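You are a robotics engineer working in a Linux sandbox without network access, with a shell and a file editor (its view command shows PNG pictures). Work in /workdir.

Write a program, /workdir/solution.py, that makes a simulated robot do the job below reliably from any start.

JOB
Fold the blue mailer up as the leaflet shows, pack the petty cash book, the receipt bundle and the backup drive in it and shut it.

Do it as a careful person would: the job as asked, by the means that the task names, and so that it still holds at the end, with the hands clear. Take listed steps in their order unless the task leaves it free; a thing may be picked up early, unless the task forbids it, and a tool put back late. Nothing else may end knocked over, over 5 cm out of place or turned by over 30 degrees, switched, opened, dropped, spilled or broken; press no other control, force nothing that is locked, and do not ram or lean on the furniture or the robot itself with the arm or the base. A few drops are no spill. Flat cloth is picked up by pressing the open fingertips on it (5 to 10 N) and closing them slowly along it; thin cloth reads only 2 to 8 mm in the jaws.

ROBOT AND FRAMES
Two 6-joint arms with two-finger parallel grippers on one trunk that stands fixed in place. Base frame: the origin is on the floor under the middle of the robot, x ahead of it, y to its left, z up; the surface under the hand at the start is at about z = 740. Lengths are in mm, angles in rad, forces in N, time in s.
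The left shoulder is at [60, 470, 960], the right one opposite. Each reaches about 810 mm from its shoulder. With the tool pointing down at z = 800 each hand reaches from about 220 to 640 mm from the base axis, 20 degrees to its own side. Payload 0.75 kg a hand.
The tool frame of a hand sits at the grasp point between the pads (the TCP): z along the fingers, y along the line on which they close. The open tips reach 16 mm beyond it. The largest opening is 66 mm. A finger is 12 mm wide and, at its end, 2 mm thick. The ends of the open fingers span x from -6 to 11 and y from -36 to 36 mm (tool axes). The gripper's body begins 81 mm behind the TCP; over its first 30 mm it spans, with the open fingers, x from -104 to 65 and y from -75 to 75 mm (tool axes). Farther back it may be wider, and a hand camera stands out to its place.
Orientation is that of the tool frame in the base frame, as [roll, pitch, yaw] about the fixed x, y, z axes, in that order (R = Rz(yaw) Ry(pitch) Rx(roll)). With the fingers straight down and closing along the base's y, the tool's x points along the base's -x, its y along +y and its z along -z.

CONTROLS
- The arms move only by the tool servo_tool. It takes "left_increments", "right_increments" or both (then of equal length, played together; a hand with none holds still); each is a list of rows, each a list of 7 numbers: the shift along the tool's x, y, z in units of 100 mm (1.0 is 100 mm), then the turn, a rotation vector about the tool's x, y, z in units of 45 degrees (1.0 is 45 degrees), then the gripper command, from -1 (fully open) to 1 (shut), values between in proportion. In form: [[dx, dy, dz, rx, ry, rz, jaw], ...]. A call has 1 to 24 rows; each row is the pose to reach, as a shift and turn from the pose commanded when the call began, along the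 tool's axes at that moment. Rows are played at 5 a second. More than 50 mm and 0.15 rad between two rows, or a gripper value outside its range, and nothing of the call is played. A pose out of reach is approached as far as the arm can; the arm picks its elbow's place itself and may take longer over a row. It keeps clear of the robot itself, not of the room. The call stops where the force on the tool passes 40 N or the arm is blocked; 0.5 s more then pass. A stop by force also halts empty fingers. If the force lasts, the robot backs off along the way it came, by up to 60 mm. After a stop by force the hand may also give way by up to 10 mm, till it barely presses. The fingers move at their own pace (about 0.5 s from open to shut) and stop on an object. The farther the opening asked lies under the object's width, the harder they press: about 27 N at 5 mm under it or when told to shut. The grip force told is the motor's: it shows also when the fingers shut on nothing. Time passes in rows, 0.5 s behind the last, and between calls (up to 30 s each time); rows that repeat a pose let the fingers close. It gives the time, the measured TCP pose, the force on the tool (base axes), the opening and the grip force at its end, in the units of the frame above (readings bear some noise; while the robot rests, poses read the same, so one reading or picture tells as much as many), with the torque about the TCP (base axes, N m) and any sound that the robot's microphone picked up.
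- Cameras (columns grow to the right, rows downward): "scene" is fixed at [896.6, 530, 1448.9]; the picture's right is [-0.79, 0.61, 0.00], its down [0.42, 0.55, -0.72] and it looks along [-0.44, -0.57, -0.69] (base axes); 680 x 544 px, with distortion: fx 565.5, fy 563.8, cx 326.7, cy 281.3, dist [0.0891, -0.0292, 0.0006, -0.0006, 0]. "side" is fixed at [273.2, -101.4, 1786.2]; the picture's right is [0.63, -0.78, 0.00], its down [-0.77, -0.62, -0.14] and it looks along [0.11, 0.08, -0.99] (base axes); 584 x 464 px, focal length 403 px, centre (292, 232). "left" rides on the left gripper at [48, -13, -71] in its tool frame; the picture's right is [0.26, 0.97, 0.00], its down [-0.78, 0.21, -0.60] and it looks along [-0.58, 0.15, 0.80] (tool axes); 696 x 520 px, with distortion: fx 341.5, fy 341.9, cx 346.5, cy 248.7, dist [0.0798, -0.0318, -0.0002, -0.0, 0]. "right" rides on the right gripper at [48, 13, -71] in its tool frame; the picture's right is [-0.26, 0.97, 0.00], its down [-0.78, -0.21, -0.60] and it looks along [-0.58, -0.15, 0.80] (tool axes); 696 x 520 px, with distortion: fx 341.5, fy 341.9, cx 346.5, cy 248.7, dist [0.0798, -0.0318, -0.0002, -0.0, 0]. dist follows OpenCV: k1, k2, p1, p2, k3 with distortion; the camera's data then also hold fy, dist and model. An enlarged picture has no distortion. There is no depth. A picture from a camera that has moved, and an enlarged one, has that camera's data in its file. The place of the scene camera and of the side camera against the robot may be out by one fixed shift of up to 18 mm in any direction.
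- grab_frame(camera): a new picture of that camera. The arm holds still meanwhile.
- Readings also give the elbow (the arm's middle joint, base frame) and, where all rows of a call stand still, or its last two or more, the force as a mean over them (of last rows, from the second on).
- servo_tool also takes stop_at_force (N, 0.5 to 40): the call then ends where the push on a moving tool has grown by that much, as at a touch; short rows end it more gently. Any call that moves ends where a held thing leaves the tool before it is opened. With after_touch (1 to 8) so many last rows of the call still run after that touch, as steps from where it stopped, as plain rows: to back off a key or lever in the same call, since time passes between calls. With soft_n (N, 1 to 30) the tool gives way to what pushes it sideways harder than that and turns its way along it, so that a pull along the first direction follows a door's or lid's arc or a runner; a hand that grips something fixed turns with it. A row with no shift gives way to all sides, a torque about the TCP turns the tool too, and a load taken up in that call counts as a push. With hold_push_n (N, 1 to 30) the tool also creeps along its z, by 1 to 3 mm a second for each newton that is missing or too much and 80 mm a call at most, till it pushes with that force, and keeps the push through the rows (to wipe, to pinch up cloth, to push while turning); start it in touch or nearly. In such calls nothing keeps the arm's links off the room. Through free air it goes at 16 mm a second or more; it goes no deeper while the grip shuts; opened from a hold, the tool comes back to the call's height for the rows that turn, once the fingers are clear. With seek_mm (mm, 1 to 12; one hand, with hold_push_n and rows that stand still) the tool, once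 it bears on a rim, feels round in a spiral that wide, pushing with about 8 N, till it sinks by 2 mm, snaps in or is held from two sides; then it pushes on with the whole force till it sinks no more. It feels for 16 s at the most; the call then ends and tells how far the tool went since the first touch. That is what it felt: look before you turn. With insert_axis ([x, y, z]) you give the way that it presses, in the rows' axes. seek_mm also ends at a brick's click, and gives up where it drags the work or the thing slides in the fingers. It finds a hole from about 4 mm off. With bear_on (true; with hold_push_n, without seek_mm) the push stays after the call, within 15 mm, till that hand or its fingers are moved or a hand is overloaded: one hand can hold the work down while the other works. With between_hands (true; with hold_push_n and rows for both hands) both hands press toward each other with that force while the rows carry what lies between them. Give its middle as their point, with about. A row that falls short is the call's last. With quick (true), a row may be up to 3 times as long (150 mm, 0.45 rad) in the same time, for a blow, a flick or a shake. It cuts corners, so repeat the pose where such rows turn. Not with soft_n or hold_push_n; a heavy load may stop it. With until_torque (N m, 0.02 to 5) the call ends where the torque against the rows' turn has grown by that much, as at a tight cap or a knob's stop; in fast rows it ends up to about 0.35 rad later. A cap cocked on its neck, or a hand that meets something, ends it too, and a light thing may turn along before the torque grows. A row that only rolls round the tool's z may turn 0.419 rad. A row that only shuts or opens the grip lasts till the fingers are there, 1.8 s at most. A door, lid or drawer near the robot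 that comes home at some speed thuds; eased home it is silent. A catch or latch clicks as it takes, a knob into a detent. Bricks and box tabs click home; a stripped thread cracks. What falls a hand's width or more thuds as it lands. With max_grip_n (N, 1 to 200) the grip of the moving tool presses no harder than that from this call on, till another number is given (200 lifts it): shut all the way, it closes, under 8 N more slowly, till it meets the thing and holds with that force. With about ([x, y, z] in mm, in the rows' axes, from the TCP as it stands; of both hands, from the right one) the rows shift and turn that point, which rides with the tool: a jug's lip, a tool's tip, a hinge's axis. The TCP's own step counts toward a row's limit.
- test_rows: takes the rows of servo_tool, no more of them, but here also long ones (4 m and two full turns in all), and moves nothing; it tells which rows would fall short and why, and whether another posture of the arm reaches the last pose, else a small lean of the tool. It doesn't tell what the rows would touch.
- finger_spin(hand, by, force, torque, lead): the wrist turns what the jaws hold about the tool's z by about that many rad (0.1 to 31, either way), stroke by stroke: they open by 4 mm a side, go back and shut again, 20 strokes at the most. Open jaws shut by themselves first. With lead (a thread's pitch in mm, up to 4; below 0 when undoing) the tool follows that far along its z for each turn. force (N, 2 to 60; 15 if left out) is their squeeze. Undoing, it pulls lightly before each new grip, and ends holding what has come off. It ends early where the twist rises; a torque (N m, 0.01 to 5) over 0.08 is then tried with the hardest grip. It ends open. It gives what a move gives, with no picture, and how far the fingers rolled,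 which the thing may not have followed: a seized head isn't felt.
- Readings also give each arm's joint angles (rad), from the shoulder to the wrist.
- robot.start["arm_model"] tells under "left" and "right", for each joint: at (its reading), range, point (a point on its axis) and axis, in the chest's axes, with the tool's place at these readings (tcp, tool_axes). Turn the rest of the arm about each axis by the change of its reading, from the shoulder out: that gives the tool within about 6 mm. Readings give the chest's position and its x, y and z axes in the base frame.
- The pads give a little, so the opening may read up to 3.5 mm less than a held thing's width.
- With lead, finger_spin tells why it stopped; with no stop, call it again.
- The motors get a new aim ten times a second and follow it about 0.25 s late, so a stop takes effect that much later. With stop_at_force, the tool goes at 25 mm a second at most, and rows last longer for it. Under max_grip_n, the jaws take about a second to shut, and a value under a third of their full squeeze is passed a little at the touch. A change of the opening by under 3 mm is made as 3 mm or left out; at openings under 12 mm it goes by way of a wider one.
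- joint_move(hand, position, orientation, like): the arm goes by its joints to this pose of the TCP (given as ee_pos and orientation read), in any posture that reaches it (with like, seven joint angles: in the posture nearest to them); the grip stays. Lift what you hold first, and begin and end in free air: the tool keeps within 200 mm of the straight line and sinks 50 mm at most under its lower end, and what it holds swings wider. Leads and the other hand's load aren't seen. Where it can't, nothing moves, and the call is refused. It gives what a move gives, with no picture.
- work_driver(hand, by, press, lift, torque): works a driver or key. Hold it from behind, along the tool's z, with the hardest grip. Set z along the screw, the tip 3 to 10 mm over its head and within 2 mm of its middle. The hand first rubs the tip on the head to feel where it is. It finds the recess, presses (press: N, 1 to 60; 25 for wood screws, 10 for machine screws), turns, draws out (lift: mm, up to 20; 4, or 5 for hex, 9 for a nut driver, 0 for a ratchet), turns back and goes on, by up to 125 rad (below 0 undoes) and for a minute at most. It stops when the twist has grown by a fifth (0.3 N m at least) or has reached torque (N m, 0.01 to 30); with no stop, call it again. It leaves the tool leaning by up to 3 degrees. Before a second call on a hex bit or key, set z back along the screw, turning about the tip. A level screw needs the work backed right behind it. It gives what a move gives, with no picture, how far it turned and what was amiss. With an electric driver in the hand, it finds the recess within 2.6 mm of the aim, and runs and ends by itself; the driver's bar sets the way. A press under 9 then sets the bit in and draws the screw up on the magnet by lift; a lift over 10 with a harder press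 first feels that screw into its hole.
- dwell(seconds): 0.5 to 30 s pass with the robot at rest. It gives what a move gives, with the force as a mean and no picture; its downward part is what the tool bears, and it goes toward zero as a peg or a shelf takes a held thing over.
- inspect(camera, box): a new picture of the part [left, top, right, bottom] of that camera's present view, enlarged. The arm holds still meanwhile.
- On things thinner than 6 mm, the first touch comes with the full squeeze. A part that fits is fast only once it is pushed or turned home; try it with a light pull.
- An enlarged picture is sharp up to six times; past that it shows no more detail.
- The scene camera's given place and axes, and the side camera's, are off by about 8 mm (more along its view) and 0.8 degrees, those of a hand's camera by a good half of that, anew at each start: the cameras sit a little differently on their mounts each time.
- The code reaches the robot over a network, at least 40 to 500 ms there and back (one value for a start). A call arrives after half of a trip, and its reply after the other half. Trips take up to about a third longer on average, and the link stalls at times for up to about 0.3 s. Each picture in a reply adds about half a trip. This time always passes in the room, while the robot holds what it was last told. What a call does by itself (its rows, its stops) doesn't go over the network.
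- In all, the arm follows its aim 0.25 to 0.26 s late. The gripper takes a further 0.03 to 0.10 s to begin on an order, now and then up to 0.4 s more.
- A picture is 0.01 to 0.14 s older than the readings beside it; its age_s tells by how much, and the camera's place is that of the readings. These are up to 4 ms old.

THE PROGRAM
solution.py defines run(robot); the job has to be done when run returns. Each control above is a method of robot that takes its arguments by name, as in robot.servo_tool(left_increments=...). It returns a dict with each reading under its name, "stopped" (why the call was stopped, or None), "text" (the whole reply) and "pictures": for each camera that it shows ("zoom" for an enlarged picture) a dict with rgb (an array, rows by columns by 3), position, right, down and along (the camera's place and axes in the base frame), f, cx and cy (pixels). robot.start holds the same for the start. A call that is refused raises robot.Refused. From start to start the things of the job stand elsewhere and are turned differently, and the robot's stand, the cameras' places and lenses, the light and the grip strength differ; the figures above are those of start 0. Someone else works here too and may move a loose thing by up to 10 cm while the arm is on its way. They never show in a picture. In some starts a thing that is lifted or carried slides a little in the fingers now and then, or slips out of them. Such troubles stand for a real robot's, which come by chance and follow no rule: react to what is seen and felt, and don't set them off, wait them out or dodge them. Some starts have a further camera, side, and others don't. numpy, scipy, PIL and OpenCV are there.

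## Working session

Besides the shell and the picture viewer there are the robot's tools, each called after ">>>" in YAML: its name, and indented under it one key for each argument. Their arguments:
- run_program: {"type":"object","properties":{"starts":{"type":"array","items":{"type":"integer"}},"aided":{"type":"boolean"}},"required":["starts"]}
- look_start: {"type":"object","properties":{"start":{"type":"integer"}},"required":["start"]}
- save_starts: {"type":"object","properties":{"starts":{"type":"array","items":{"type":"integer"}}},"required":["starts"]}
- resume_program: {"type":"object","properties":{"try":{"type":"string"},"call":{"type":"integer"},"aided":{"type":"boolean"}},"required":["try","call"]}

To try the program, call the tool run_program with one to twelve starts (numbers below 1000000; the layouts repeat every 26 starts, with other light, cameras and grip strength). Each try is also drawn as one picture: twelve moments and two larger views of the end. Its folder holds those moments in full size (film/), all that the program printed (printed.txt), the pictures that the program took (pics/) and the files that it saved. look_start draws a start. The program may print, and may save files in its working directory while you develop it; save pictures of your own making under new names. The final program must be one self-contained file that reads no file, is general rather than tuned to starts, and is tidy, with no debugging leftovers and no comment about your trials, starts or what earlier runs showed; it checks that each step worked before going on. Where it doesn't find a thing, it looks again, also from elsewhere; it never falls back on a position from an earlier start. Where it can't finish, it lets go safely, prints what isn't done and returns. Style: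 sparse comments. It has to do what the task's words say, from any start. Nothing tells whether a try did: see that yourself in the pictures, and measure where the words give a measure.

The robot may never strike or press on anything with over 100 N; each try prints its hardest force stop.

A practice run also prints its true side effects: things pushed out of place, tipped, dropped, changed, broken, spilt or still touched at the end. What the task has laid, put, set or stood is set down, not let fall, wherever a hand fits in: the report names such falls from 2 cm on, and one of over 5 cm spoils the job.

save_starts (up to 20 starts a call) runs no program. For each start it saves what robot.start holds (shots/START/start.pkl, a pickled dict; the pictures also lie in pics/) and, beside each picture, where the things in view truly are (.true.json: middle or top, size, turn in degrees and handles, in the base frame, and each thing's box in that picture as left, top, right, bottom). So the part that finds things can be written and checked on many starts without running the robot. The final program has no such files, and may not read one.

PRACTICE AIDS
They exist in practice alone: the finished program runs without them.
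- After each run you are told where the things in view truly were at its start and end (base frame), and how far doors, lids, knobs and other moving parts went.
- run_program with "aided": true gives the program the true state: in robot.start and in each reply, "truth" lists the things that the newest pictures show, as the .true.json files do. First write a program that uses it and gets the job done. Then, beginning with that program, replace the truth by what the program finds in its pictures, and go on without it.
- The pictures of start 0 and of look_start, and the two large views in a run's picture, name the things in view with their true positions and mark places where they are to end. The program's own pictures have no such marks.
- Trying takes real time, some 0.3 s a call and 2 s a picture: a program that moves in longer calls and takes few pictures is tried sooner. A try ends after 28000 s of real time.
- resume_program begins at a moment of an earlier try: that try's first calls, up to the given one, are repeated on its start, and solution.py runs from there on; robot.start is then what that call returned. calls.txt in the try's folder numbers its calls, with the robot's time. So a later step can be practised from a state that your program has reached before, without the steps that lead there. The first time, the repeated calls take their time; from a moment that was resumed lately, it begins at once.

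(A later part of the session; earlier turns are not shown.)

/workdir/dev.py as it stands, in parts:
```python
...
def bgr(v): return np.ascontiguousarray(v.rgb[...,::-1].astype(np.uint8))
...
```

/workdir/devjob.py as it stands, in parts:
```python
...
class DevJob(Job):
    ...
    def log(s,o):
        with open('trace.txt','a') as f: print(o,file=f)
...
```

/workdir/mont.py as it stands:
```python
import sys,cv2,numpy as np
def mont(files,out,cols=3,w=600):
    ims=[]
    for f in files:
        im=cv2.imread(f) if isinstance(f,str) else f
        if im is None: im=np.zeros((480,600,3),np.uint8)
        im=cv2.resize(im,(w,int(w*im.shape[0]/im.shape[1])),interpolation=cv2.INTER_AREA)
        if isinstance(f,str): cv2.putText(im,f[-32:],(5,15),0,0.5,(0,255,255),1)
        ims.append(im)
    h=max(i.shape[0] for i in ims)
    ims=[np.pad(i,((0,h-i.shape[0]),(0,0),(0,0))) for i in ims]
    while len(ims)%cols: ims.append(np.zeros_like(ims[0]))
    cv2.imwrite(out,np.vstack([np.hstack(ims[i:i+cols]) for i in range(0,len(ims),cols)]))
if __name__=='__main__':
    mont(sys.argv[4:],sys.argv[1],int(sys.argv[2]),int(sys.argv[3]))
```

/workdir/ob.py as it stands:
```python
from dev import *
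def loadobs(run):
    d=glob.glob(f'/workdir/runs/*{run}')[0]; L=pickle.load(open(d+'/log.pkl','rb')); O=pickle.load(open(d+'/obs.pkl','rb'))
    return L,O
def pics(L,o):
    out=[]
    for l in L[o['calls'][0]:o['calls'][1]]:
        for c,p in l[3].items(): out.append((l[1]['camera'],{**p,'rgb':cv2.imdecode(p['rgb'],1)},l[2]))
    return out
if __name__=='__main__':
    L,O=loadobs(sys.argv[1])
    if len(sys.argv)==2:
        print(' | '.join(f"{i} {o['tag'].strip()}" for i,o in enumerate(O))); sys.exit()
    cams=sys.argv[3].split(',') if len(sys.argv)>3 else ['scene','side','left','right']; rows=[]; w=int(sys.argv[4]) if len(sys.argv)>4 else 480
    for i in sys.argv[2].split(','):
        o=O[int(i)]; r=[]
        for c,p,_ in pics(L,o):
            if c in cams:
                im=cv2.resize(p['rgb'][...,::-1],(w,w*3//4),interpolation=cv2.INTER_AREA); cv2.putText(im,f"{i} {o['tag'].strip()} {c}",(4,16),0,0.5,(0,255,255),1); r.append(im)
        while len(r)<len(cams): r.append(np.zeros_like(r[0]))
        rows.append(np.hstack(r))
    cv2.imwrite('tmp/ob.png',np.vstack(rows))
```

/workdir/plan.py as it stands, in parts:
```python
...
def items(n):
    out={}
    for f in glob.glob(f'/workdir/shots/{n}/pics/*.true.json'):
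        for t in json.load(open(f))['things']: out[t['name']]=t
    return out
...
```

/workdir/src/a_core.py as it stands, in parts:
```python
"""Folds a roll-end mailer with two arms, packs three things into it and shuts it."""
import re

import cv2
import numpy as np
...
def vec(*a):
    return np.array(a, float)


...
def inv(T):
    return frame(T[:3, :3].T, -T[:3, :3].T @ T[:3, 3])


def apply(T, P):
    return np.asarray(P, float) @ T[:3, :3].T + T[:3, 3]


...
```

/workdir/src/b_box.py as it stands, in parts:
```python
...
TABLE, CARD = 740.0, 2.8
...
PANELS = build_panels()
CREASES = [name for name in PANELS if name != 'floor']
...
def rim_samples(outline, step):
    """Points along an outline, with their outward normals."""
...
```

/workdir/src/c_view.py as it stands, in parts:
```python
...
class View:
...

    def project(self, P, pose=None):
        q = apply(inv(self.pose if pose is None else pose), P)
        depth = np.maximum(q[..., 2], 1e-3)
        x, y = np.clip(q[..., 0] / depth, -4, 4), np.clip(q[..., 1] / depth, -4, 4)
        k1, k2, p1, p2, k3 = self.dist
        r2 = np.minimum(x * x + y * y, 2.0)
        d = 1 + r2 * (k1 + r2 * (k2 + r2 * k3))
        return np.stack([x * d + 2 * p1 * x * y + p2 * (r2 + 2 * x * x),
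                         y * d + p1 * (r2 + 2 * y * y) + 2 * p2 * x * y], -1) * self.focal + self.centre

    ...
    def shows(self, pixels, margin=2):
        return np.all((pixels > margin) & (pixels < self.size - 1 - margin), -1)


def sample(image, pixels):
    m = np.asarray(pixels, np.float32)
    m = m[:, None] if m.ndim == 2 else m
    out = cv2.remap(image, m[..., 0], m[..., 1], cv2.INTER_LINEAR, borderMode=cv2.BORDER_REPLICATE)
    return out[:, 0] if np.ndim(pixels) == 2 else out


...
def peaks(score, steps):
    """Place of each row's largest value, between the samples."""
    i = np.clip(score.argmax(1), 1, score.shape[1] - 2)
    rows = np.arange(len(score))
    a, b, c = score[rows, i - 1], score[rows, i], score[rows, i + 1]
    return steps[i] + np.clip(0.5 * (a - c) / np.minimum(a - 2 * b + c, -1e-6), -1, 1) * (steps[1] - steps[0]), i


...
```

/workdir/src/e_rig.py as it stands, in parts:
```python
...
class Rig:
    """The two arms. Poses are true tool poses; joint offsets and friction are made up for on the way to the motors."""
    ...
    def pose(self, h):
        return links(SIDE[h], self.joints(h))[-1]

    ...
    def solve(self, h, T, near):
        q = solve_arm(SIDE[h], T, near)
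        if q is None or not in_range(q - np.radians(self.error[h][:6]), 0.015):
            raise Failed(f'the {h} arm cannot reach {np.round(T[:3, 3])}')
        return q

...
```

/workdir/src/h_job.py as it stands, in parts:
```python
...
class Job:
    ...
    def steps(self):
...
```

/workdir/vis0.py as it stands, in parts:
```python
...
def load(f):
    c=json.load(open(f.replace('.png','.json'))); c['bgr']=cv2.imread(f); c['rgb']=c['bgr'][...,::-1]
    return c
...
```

View /workdir/tmp/ob.png

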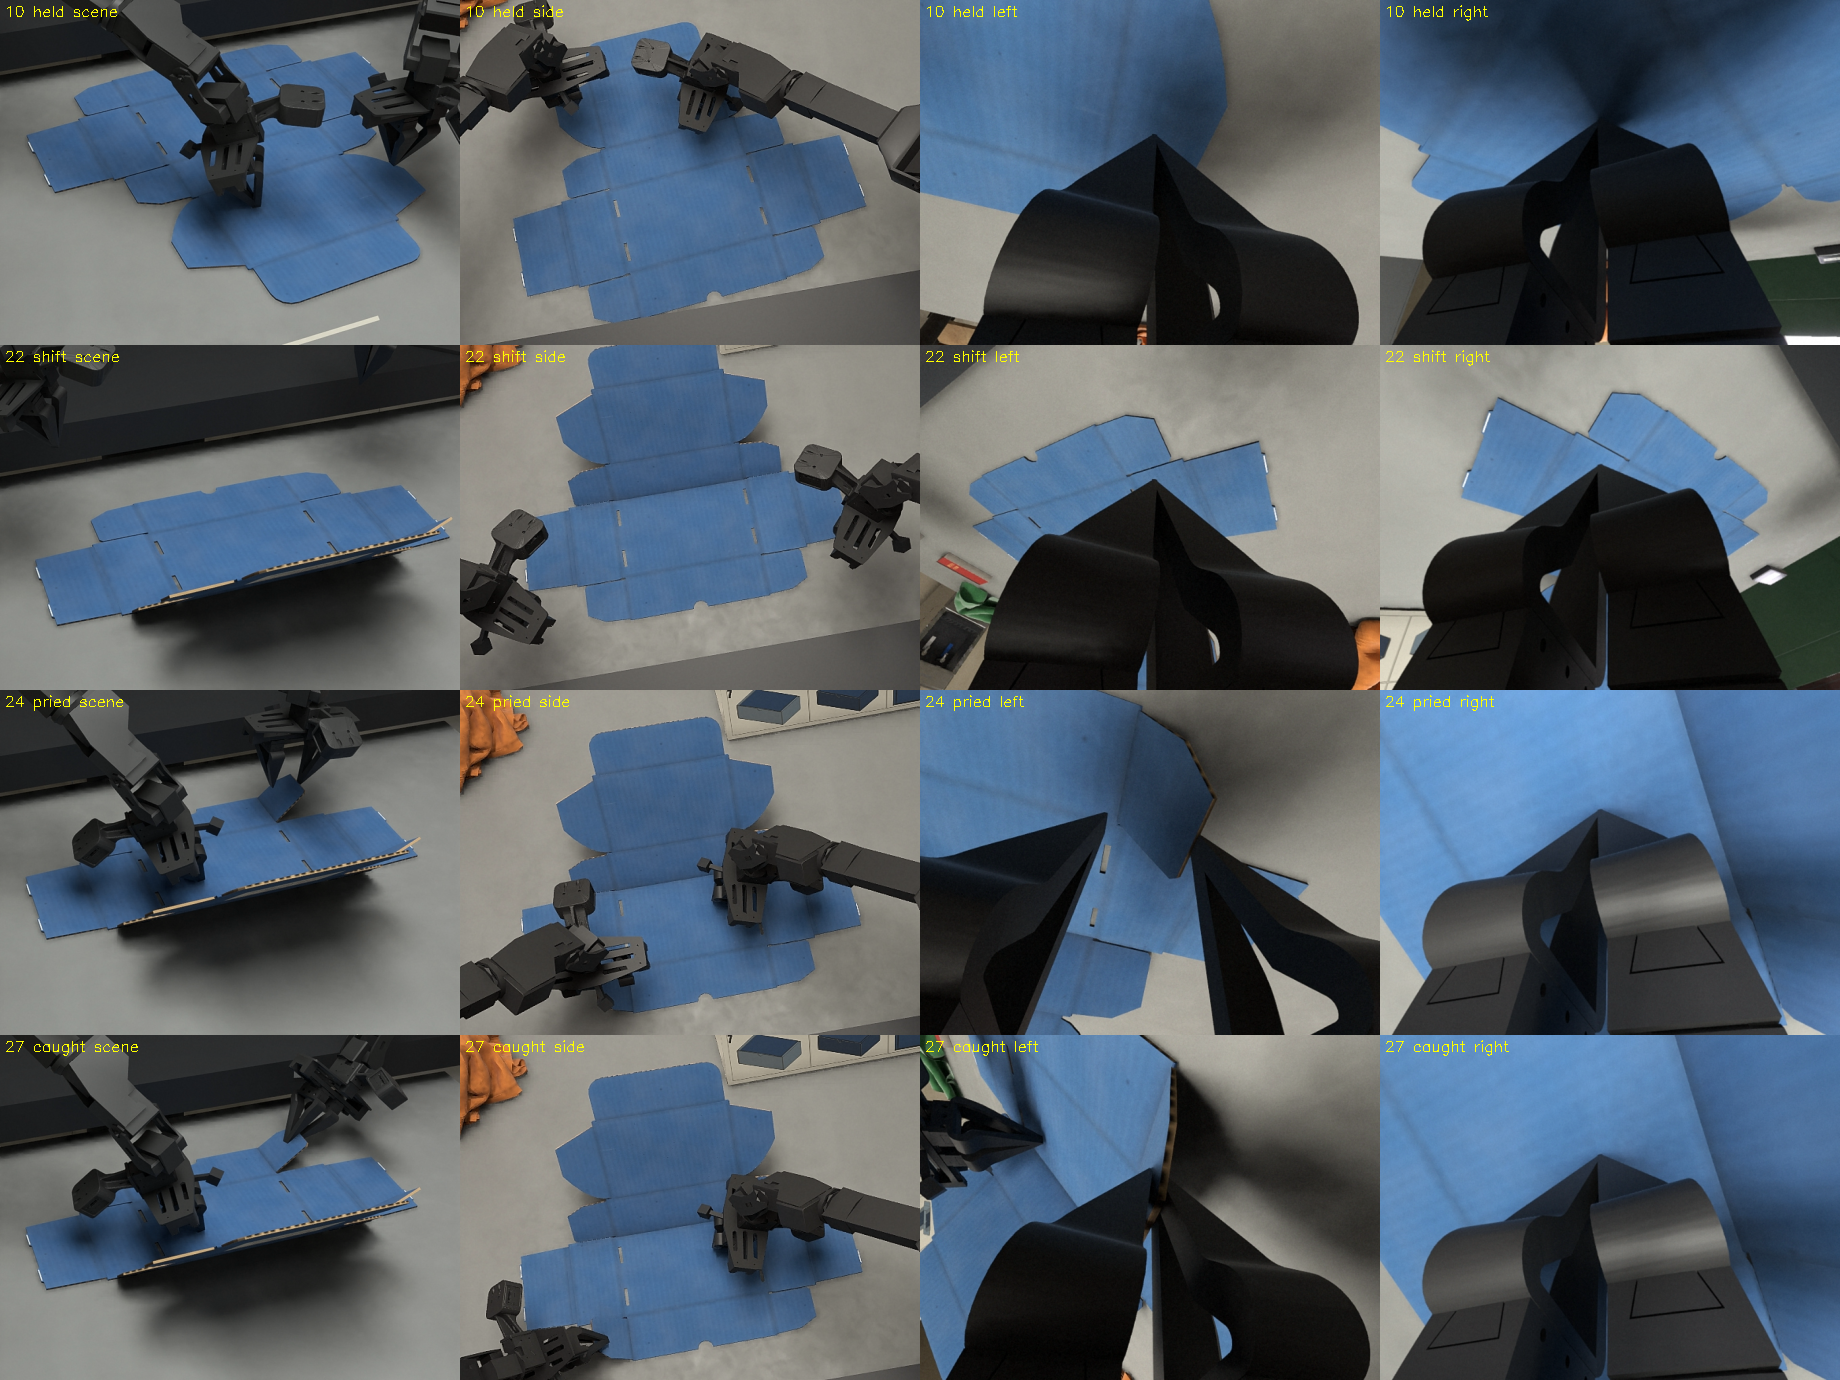

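```bash
cd /workdir; for s in 0 3 4 8 15 17; do echo $s $(python3 ob.py 036_start$s | tr '|' '\n' | tail -n +20 | grep -v -E "held$|pried|caught|top|roll $" | tr '\n' '|'); done; python3 ob.py 036_start2 29,33,38,42 scene,side,left,right 460
```

```text
0 20 shift | 21 shift | 22 pry | 24 held | 25 pry | 28 front | 29 failed|
3 19 held | 20 pry | 21 wing | 24 shift | 25 shift | 26 pry | 28 held | 29 pry | 32 front | 33 front held | 34 the front wall | 35 front | 36 failed|
4 20 shift | 21 shift | 22 pry | 24 held | 25 pry | 28 ear | 29 flat | 30 front | 31 front held | 32 the front wall | 33 back | 34 back held | 35 the back wall | 36 earFL held | 37 an ear | 38 earBL held | 39 an ear | 40 held floor | 41 earFR held | 42 an ear | 43 earBR held | 44 an ear | 45 pry | 47 held | 48 pry | 52 pinched | 53 rolled | 54 failed|
8
15 19 pry | 22 front | 23 failed|
17 20 shift | 21 shift | 22 pry | 24 held | 25 pry | 28 ear | 29 flat | 30 front | 31 front held | 32 the front wall | 33 back | 34 back held | 35 the back wall | 36 earFL held | 37 an ear | 38 earBL held | 39 an ear | 40 held floor | 41 earFR held | 42 an ear | 43 earBR held | 44 an ear | 45 pry | 47 held | 48 pry | 52 pinched | 53 rolled | 54 failed|
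```

View /workdir/tmp/ob.png

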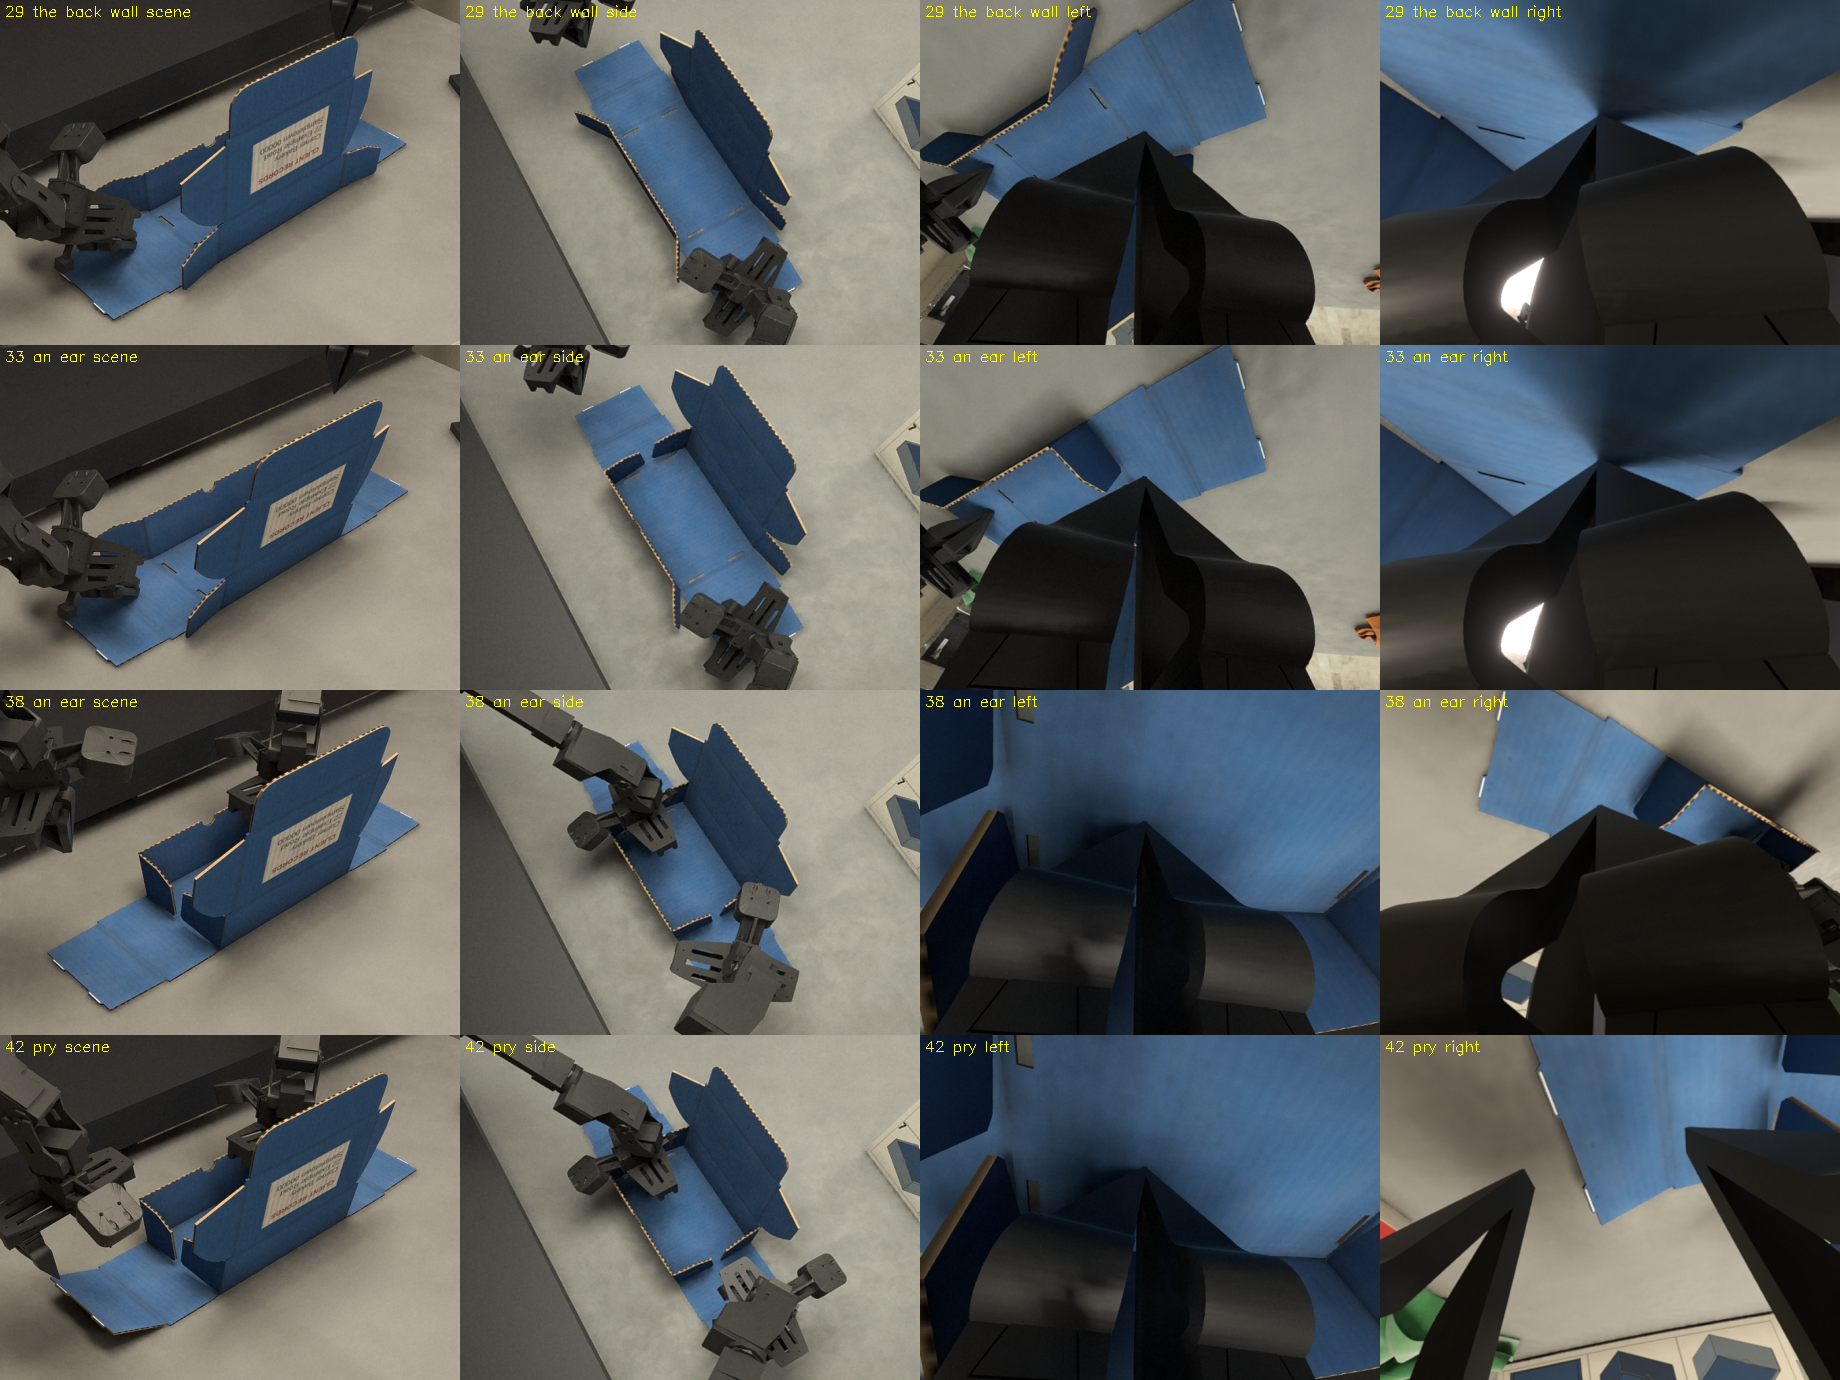

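```bash
cd /workdir; python3 - <<'E'
from dev import *
for n in range(20):
    s=pickle.load(open(f'shots/{n}/start.pkl','rb')); P=s['pictures']
    print(n,*[f"{c} {np.round(P[c]['position']).astype(int)} f{P[c]['f']:.0f} {P[c]['rgb'].shape[1]}" for c in ('scene','side') if c in P])
from ob import *
L,O=loadobs('049_start2'); a=[p['rgb'] for c,p,_ in pics(L,O[0]) if c=='scene'][0]; b=[p['rgb'] for c,p,_ in pics(L,O[9]) if c=='scene'][0]
print(a.shape)
cv2.imwrite('tmp/a.png',np.hstack([a,b])[...,::-1])
E
```

```text
0 scene [ 897  530 1449] f566 680 side [ 273 -101 1786] f403 584
1 scene [ 345 -754 1388] f572 680 side [ 237 -259 1769] f507 584
2 scene [1009 -493 1442] f514 680 side [ 272 -324 1812] f473 584
3 scene [ 359 -833 1340] f592 680 side [ 224   34 1782] f427 584
4 scene [ 141  674 1459] f653 680 side [ 204 -202 1826] f554 584
5 scene [ 238 1056 1487] f743 680 side [ 289 -302 1701] f462 584
6 scene [ 784 -504 1555] f568 680 side [ 137 -473 2063] f637 584
7 scene [ 350 -805 1380] f574 680 side [ 293 -216 1814] f498 584
8 scene [ 276 -786 1403] f566 680 side [  43 -361 2059] f637 584
9 scene [ 923 -246 1645] f481 680 side [ 284 -395 1773] f492 584
10 scene [  24  295 1648] f616 680 side [  28 -314 2113] f637 584
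11 scene [-335 -774 2221] f743 680 side [ 243  -68 1812] f360 584
12 scene [ 262 -832 1439] f647 680 side [  93 -243 1792] f500 584
13 scene [1113 -321 1433] f554 680 side [  61  -34 1769] f476 584
14 scene [ 211 -572 1679] f573 680 side [ -42   46 2127] f637 584
15 scene [ 362 -778 1449] f582 680 side [ 319 -285 1806] f504 584
16 scene [ 278  641 1388] f658 680 side [ 280 -364 1803] f487 584
17 scene [  45 -464 1660] f590 680 side [ 272 -231 2165] f637 584
18 scene [-237 -866 2151] f743 680 side [ 320 -164 1798] f510 584
19 scene [ 252 -718 1375] f621 680 side [ 159  -90 1783] f531 584
(545, 680, 3)
```

View /workdir/tmp/a.png

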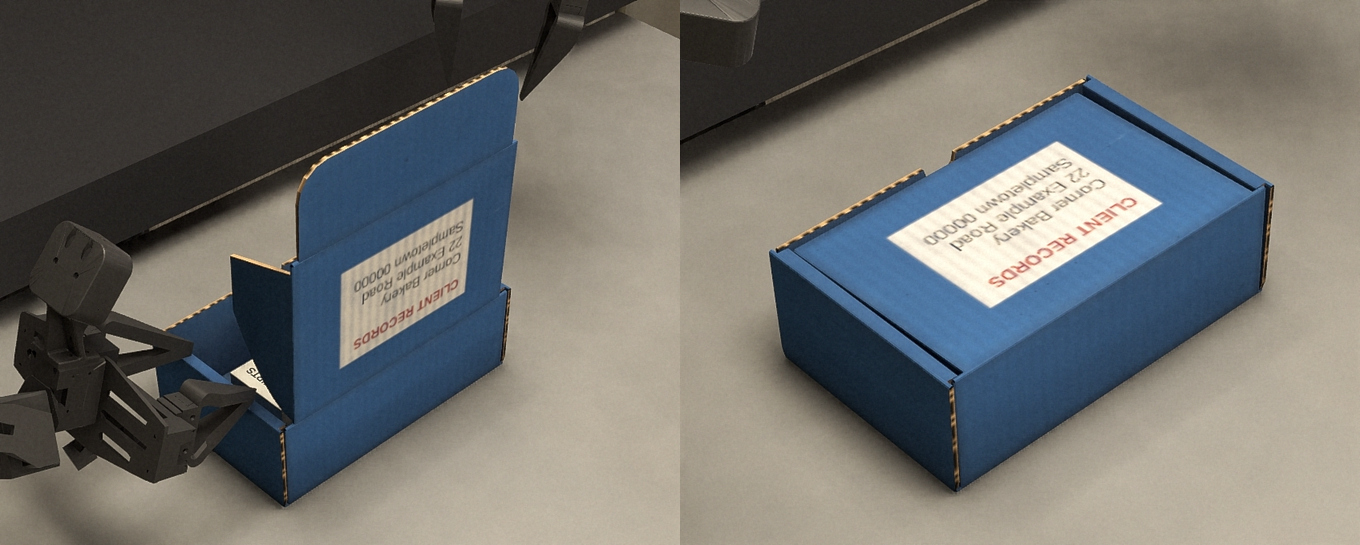

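```bash
cd /workdir; cat > src/f_track.py <<'E'


# ---------------------------------------------------------------- following the mailer as it is folded

NAMES = list(PANELS)
PARENT = [NAMES.index(PANELS[name][0] or name) for name in NAMES]
CARRIES = np.eye(len(NAMES), dtype=bool)
for child in range(1, len(NAMES)):
    CARRIES[:, child] |= CARRIES[:, PARENT[child]]
MAP_ORIGIN = vec(-140, -256)


def panel_map():
    """Which panel each square millimetre of the flat blank belongs to."""
    labels = np.full((512, 472), -1, np.int16)
    for i, name in enumerate(NAMES):
        cv2.fillPoly(labels, [np.round((PANELS[name][3] - MAP_ORIGIN) * 16).astype(np.int32)], i, shift=4)
    return labels


def panel_at(P):
    u, v = (np.clip(P[..., k] - MAP_ORIGIN[k] + 0.5, 0, PANEL_MAP.shape[1 - k] - 1).astype(np.int16) for k in (0, 1))
    return PANEL_MAP[v, u]


def panel_edges():
    """Samples of all outlines: points, outward normals, panel, and the crease that they lie on (0 for a cut edge)."""
    rims = [rim_samples(PANELS[name][3], 7) for name in NAMES]
    panel = np.concatenate([[i] * len(points) for i, (points, _) in enumerate(rims)])
    points, normals = map(np.vstack, zip(*rims))
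    other, parent = panel_at(points + 1.5 * normals), np.array(PARENT)
    return points, normals, panel, np.select([other < 0, parent[panel] == other, parent[other] == panel], [0, panel, other])


PANEL_MAP = panel_map()
EDGE, EDGE_OUT, EDGE_PANEL, EDGE_CREASE = panel_edges()


def all_frames(states):
    """Panel frames for rows of (x, y, yaw, crease angles)."""
    T = np.tile(np.eye(4), (len(states), len(NAMES), 1, 1))
    for i, name in enumerate(NAMES):
        _, point, axis, _ = PANELS[name]
        R = T[:, i, :3, :3] = Rotation.from_rotvec(np.radians(states[:, [2 + i]]) * (axis if i else Z)).as_matrix()
        if i:
            T[:, i, :3, 3] = point - R @ point
            T[:, i] = T[:, PARENT[i]] @ T[:, i]
        else:
            T[:, 0, :3, 3] = np.c_[states[:, :2], np.full(len(states), TABLE + CARD / 2)]
    return T


def in_sight(T, eye, P):
    """Whether no panel stands between the eye and the points; all are given for several states."""
    R, t = T[..., :3, :3].astype(np.float32), T[..., None, :3, 3].astype(np.float32)
    c, p = (eye.astype(np.float32) - t) @ R, (P[:, None].astype(np.float32) - t) @ R
    behind = (c[..., 2] * p[..., 2] < 0) & (np.abs(p[..., 2]) > 0.3)
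    share = p[..., 2:] / np.where(behind, p[..., 2] - c[..., 2], 1)[..., None]
    hit = panel_at(p[..., :2] + share * (c[..., :2] - p[..., :2]))
    return ~np.any(behind & (hit == np.arange(len(NAMES))[:, None]), 1)


class Outline:
    """The edges `index` as a camera would see them in each of the states, and what its picture shows there."""

    def __init__(self, view, states, T, index, step, count, rigid=False):
        panel, crease, eye = EDGE_PANEL[index], EDGE_CREASE[index], view.pose[:3, 3]
        R, t = T[:, panel, :3, :3], T[:, panel, :3, 3]
        face = np.sign(np.sum((eye - t) * R[..., 2], -1, keepdims=True)) * CARD / 2
        fold = np.where(crease > 0, states[:, 2 + crease], 0)
        out = np.einsum('kmij,mj->kmi', R, EDGE_OUT[index])
        mitre = np.tan(np.radians(np.clip(fold, -100, 100)) / 2)[..., None]
        self.points = P = t + np.einsum('kmij,mj->kmi', R, EDGE[index]) + face * (R[..., 2] - mitre * out)
        depth = (P - eye) @ view.pose[:3, 2]
        scale = view.focal[0] / np.maximum(depth, 20)
        self.pixels = px = view.project(P)
        along, across = view.project(P + np.cross(R[..., 2], out)) - px, view.project(P + out) - px
        length = np.linalg.norm(along, axis=-1) + 1e-9
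        n = along[..., ::-1] * (1, -1) / length[..., None]
        width = np.sum(n * across, -1)
        self.normals = n = n * np.sign(width)[..., None]
        self.spacing = np.maximum(step * scale, 0.8)
        line = px[..., None, :] + (n * self.spacing[..., None])[..., None, :] * np.arange(-count - 1, count + 2)[:, None]
        tint, light, hidden = np.moveaxis(sample(view.signs, line.reshape(len(T), -1, 2)).reshape(*line.shape[:3], 3), -1, 0)
        card = np.clip((tint - 0.1) / 0.12, 0, 1)
        cut = np.clip((tint[..., :-2] - tint[..., 2:]) / 0.22, 0, None)
        shade = np.abs(light[..., :-2] - light[..., 2:]) / 0.3 * card[..., 2:]
        self.strength = np.maximum(cut, np.minimum(shade, 0.6 + 0.1 * shade)) * np.maximum(card[..., :-2], 0.0)
        self.card = card[..., :count + 1].max(-1)
        seen = in_sight(T[:1], eye, P[:1]) if rigid else in_sight(T, eye, P)
        self.weight = (seen * (depth > 30) * view.shows(px, 4) * (hidden.max(-1) < 0.1) * np.minimum(length / scale, 1)
                       * np.clip(np.abs(width) / scale / 0.15 - 0.6, 0, 1)
                       * np.where(crease > 0, np.clip(np.abs(fold) / 60 - 0.3, 0, 0.5), 1))

    def score(self):
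        taper = 1 - 0.5 * np.linspace(-1, 1, self.strength.shape[-1]) ** 2
        return np.sum(self.weight * (np.max(np.minimum(self.strength, 1) * taper, -1) + 0.4 * self.card - 0.7), -1)


def scores(views, states, index, step, rigid=False):
    T = all_frames(states)
    return sum(Outline(view, states, T, index, step, 2, rigid).score() for view in views)


def scan_place(views, state, spans, steps):
    grid = np.array(np.meshgrid(*[np.arange(-a, a + 0.1, b) for a, b in zip(spans, steps)])).reshape(3, -1).T
    grid = grid[np.argsort(np.abs(grid / steps).sum(1))]
    best = []
    for part in np.array_split(grid, 1 + len(grid) // 300):
        states = state + np.pad(part, ((0, 0), (0, len(state) - 3)))
        values = scores(views, states, np.flatnonzero(EDGE_CREASE == 0)[::4], 0.4 * steps[0], True)
        best.append((values.max(), tuple(states[values.argmax()])))
    return np.array(max(best)[1])


def scan_crease(views, state, i, spread):
    """The likeliest angle of a crease, given that it should lie within about `spread` of the present one."""
    index = np.flatnonzero(CARRIES[i, EDGE_PANEL])
    step = np.degrees(3.5 / np.ptp(EDGE[index] @ np.cross(Z, PANELS[NAMES[i]][2])))
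    offsets = np.arange(-int(3 * spread / step), int(3 * spread / step) + 1) * step
    offsets = offsets[(np.abs(state[2 + i] + offsets - 55) < 75) | (offsets == 0)]
    states = np.tile(state, (len(offsets), 1))
    states[:, 2 + i] += offsets
    values = scores(views, states, index[::1 + len(index) // 90], 1.2) - 1.5 * np.abs(offsets) / spread
    return states[values.argmax()]


def refine(views, state, expected, spreads, steps):
    """Draws the model's edges onto those in the pictures; gives the state, its uncertainty and the share of edges found."""
    index, size = np.arange(len(EDGE)), len(state)
    prior = np.r_[spreads, np.tile([1.5, 1.5], len(views))] ** -2.0
    for step in steps:
        T, rows, misses, weights, found = all_frames(state[None]), [], [], [], []
        for k, view in enumerate(views):
            o = Outline(view, state[None], T, index, step, 5)
            use = np.flatnonzero(o.weight[0] > 0)
            if not len(use):
                continue
            P, n, strength = o.points[0, use], o.normals[0, use], o.strength[0, use]
            ticks = np.arange(-5.0, 6)
            offset, best = peaks(strength * (1 - 0.012 * ticks ** 2), ticks)
            sure = np.clip(strength[np.arange(len(use)), best] * 2 - 0.7, 0, 1) * (np.abs(offset) < 4.5)
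            pull = np.stack([np.sum((view.project(P + d) - o.pixels[0, use]) * n, 1) for d in np.eye(3)], 1)
            J = np.zeros((len(use), len(prior)))
            J[:, :2], J[:, size + 2 * k:size + 2 * k + 2] = pull[:, :2], n
            for i, name in enumerate(NAMES):
                _, point, axis, _ = PANELS[name]
                arm = np.cross(T[0, i, :3, :3] @ (axis if i else Z), P - apply(T[0, i], point if i else np.zeros(3)))
                J[:, 2 + i] = np.radians(np.sum(pull * arm, 1)) * CARRIES[i, EDGE_PANEL[use]]
            noise = np.hypot(np.linalg.norm(pull, axis=1) * max(step, 0.6), 0.6)
            rows.append(J / noise[:, None])
            misses.append(offset * o.spacing[0, use] / noise)
            weights.append(o.weight[0, use] * sure)
            found.append(o.weight[0, use])
        if not rows:
            return state, spreads, 0.0
        J, miss, weight, found = np.vstack(rows), *map(np.concatenate, (misses, weights, found))
        gap, change = np.pad(expected - state, (0, 2 * len(views))), np.zeros(len(prior))
        for _ in range(6):
            w = 0.3 * weight / (1 + (miss - J @ change) ** 2) ** 1.5
            H = J.T @ (J * w[:, None]) + np.diag(prior)
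            change = np.linalg.solve(H, J.T @ (w * miss) + prior * gap)
        state = state + change[:size]
    return state, np.sqrt(np.diag(np.linalg.inv(H)))[:size], np.sum(weight * (np.abs(miss - J @ change) < 2)) / found.sum()


def track(views, state, spreads):
    """Place and crease angles of the mailer, starting from what they should be."""
    if spreads[0] > 5:
        state = scan_place(views, state, (24, 24, 7.5), (8, 8, 2.5))
        state = refine(views, state, state, np.r_[8, 8, 3, np.ones(len(CREASES))], (2,))[0]
    for i in range(1, len(NAMES)):
        if spreads[2 + i] >= 4:
            state = scan_crease(views, state, i, spreads[2 + i])
    return refine(views, state, state, np.minimum(spreads, 6), (1.6, 1.0, 0.6, 0.6))
E
python3 - <<'E'
p='/workdir/src/c_view.py'; s=open(p).read()
s=s.replace("""    def project(self, P""","""    @cached_property
    def signs(self):
        \"\"\"Tint toward blue, brightness and what the arms hide, for finding edges.\"\"\"
        red, green, blue = cv2.split(cv2.GaussianBlur(self.rgb, (0, 0), 0.7))
        return cv2.merge([(blue - red) / (blue + red + 14), np.log(green + blue + 25), self.hidden])

    def project(self, P""",1)
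open(p,'w').write(s)
p='/workdir/src/a_core.py'; s=open(p).read()
s=s.replace("import re\n","import re\nfrom functools import cached_property\n",1)
open(p,'w').write(s)
E
cat > tk.py <<'E'
import os; os.environ['OPENBLAS_NUM_THREADS']='1'
from ob import *
import time
cv2.setNumThreads(1)
def getviews(L,o):
    rig=Rig.__new__(Rig); rig.error=o['error']; rig.fixed={c:type('V',(),{'pose':p}) for c,p in o['fixed'].items()}
    rig.now=[l[2] for l in L[:o['calls'][0]] if 'left_ee_pos' in l[2]][-1]
    return {c:rig.view(c,p) for c,p,_ in pics(L,o)}
def st(place,ang): return np.r_[place,[ang[k] for k in CREASES]]
def truth(o): return st(o['place']+o['gauge'],o['angles'])
def draw(V,states,w=480,cols=((0,255,255),(255,0,255))):
    out=[]
    for c,v in V.items():
        im=bgr(v); im[v.hidden>0]=im[v.hidden>0]//2+np.array([0,0,40],np.uint8)
        for s,col in zip(states,cols):
            O=Outline(v,s[None],all_frames(s[None]),np.arange(len(EDGE)),0.8,2)
            for p,wt,g in zip(O.pixels[0],O.weight[0],O.strength[0].max(-1)):
                if wt>0.05: cv2.circle(im,tuple((p*8).astype(int)),14,col if g>0.6 or col!=cols[0] else (0,0,255),-1,cv2.LINE_AA,3)
        out.append(cv2.resize(im,(w,w*3//4),interpolation=cv2.INTER_AREA))
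    return out
if __name__=='__main__':
    L,O=loadobs(sys.argv[1]); rows=[]
    for i in sys.argv[2].split(','):
        o=O[int(i)]; V=getviews(L,o); rows.append(np.hstack(draw(V,[truth(o)],470)))
    cv2.imwrite('tmp/ob.png',np.vstack(rows))
E
python3 tk.py 036_start17 21,35,39,48
```

```text
Traceback (most recent call last):
  File "/workdir/tk.py", line 24, in <module>
    o=O[int(i)]; V=getviews(L,o); rows.append(np.hstack(draw(V,[truth(o)],470)))
                                                        ~~~~^^^^^^^^^^^^^^^^^^
  File "/workdir/tk.py", line 16, in draw
    O=Outline(v,s[None],all_frames(s[None]),np.arange(len(EDGE)),0.8,2)
  File "/workdir/src/f_track.py", line 84, in __init__
    tint, light, hidden = np.moveaxis(sample(view.signs, line.reshape(len(T), -1, 2)).reshape(*line.shape[:3], 3), -1, 0)
                                      ~~~~~~^^^^^^^^^^^^^^^^^^^^^^^^^^^^^^^^^^^^^^^^^
  File "/workdir/src/c_view.py", line 51, in sample
    out = cv2.remap(image, m[..., 0], m[..., 1], cv2.INTER_LINEAR, borderMode=cv2.BORDER_REPLICATE)
cv2.error: OpenCV(4.12.0) /io/opencv/modules/imgproc/src/imgwarp.cpp:1713: error: (-215:Assertion failed) dst.cols < SHRT_MAX && dst.rows < SHRT_MAX && src.cols < SHRT_MAX && src.rows < SHRT_MAX in function 'remap'
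```

View /workdir/tmp/ob.png

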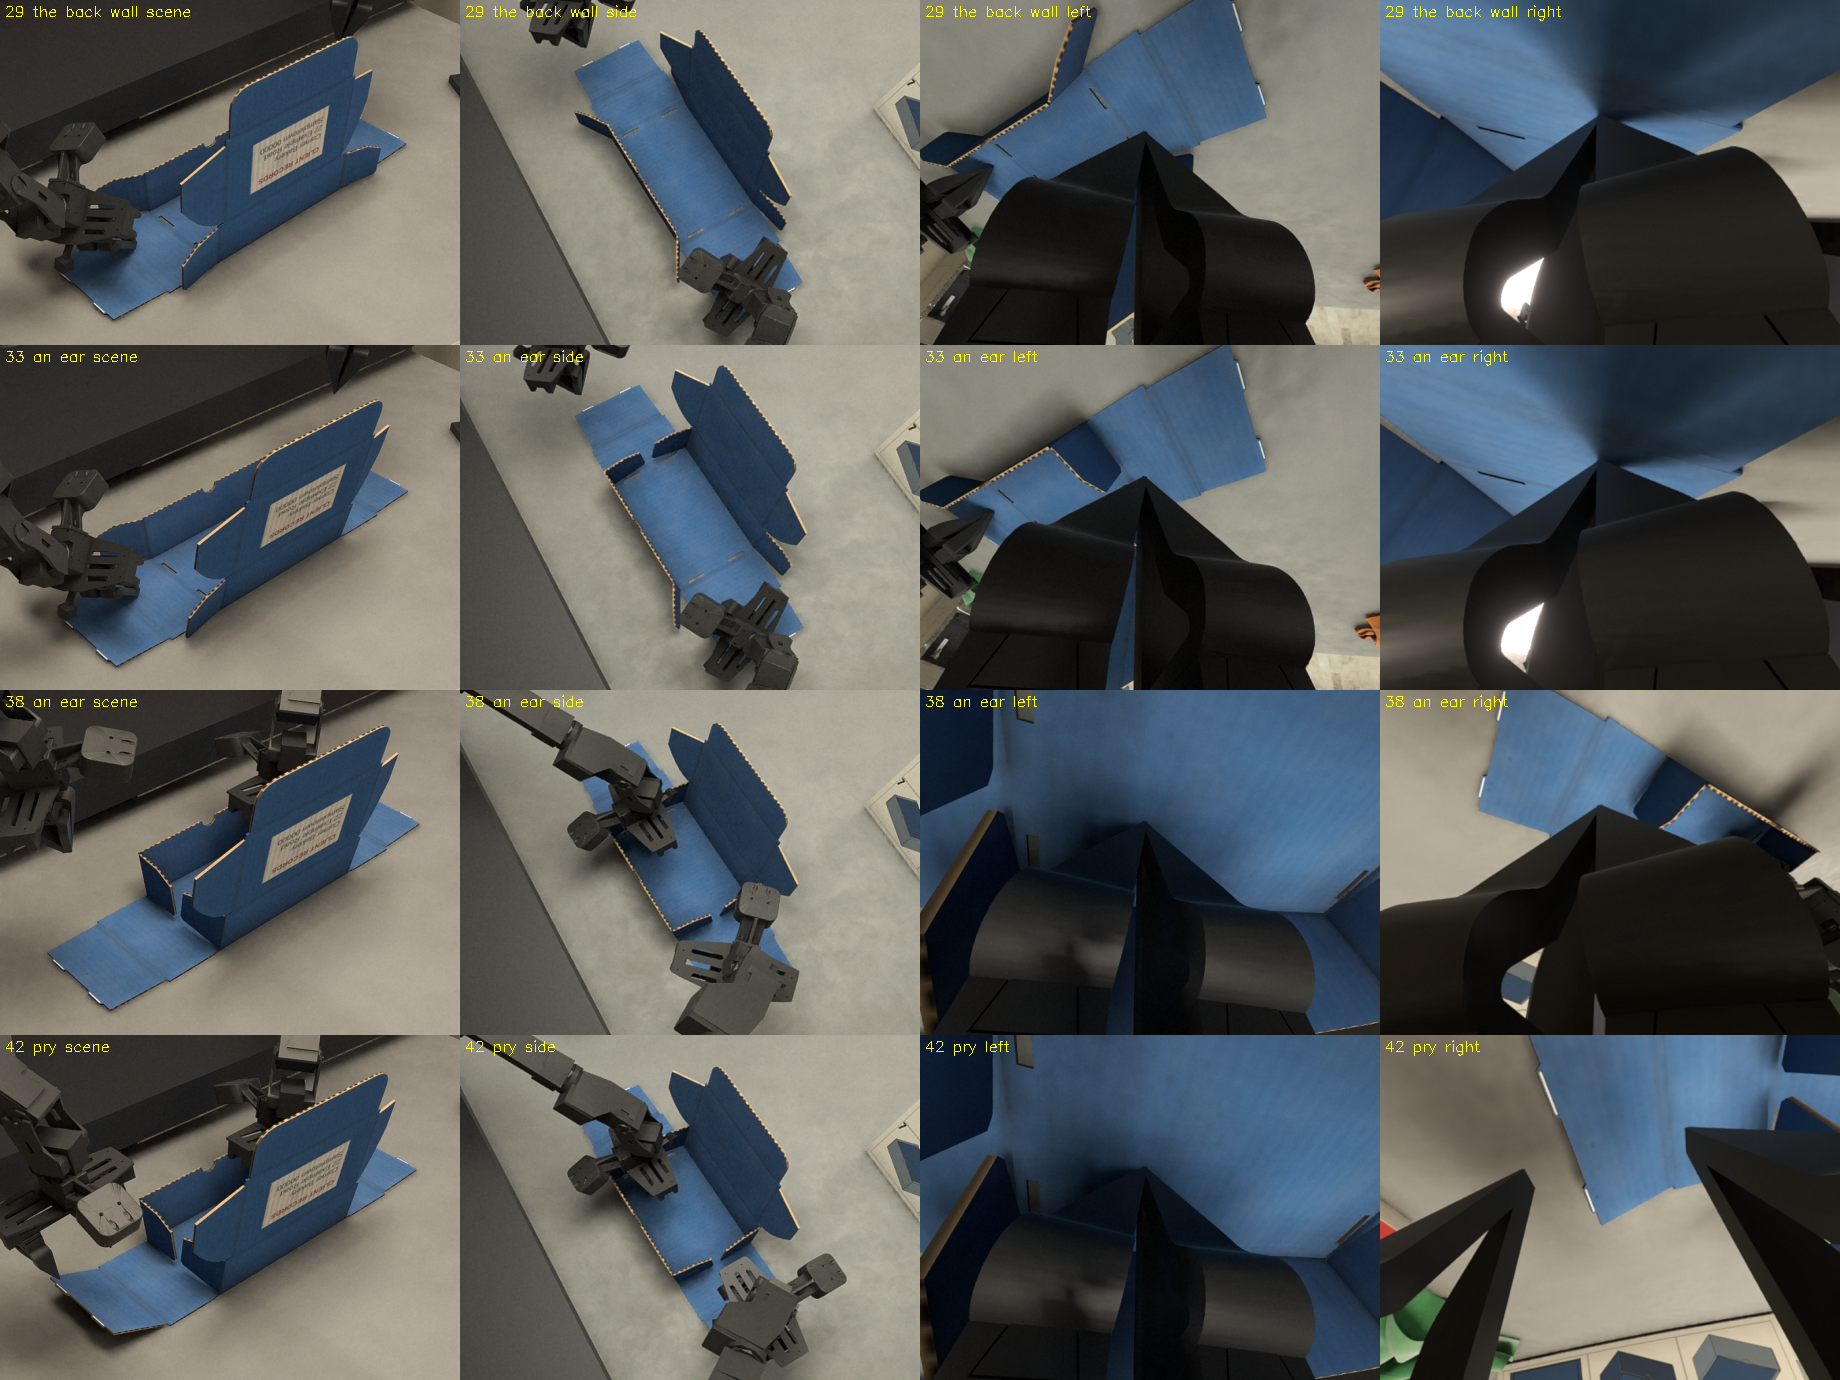

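```bash
cd /workdir; sed -i 's/R, t = T\[:, panel, :3, :3\], T\[:, panel, :3, 3\]/R, t = T[..., :3, :3][:, panel], T[..., :3, 3][:, panel]/' src/f_track.py; rm tmp/ob.png; python3 tk.py 036_start17 21,35,39,48
```

```text
(no output)
```

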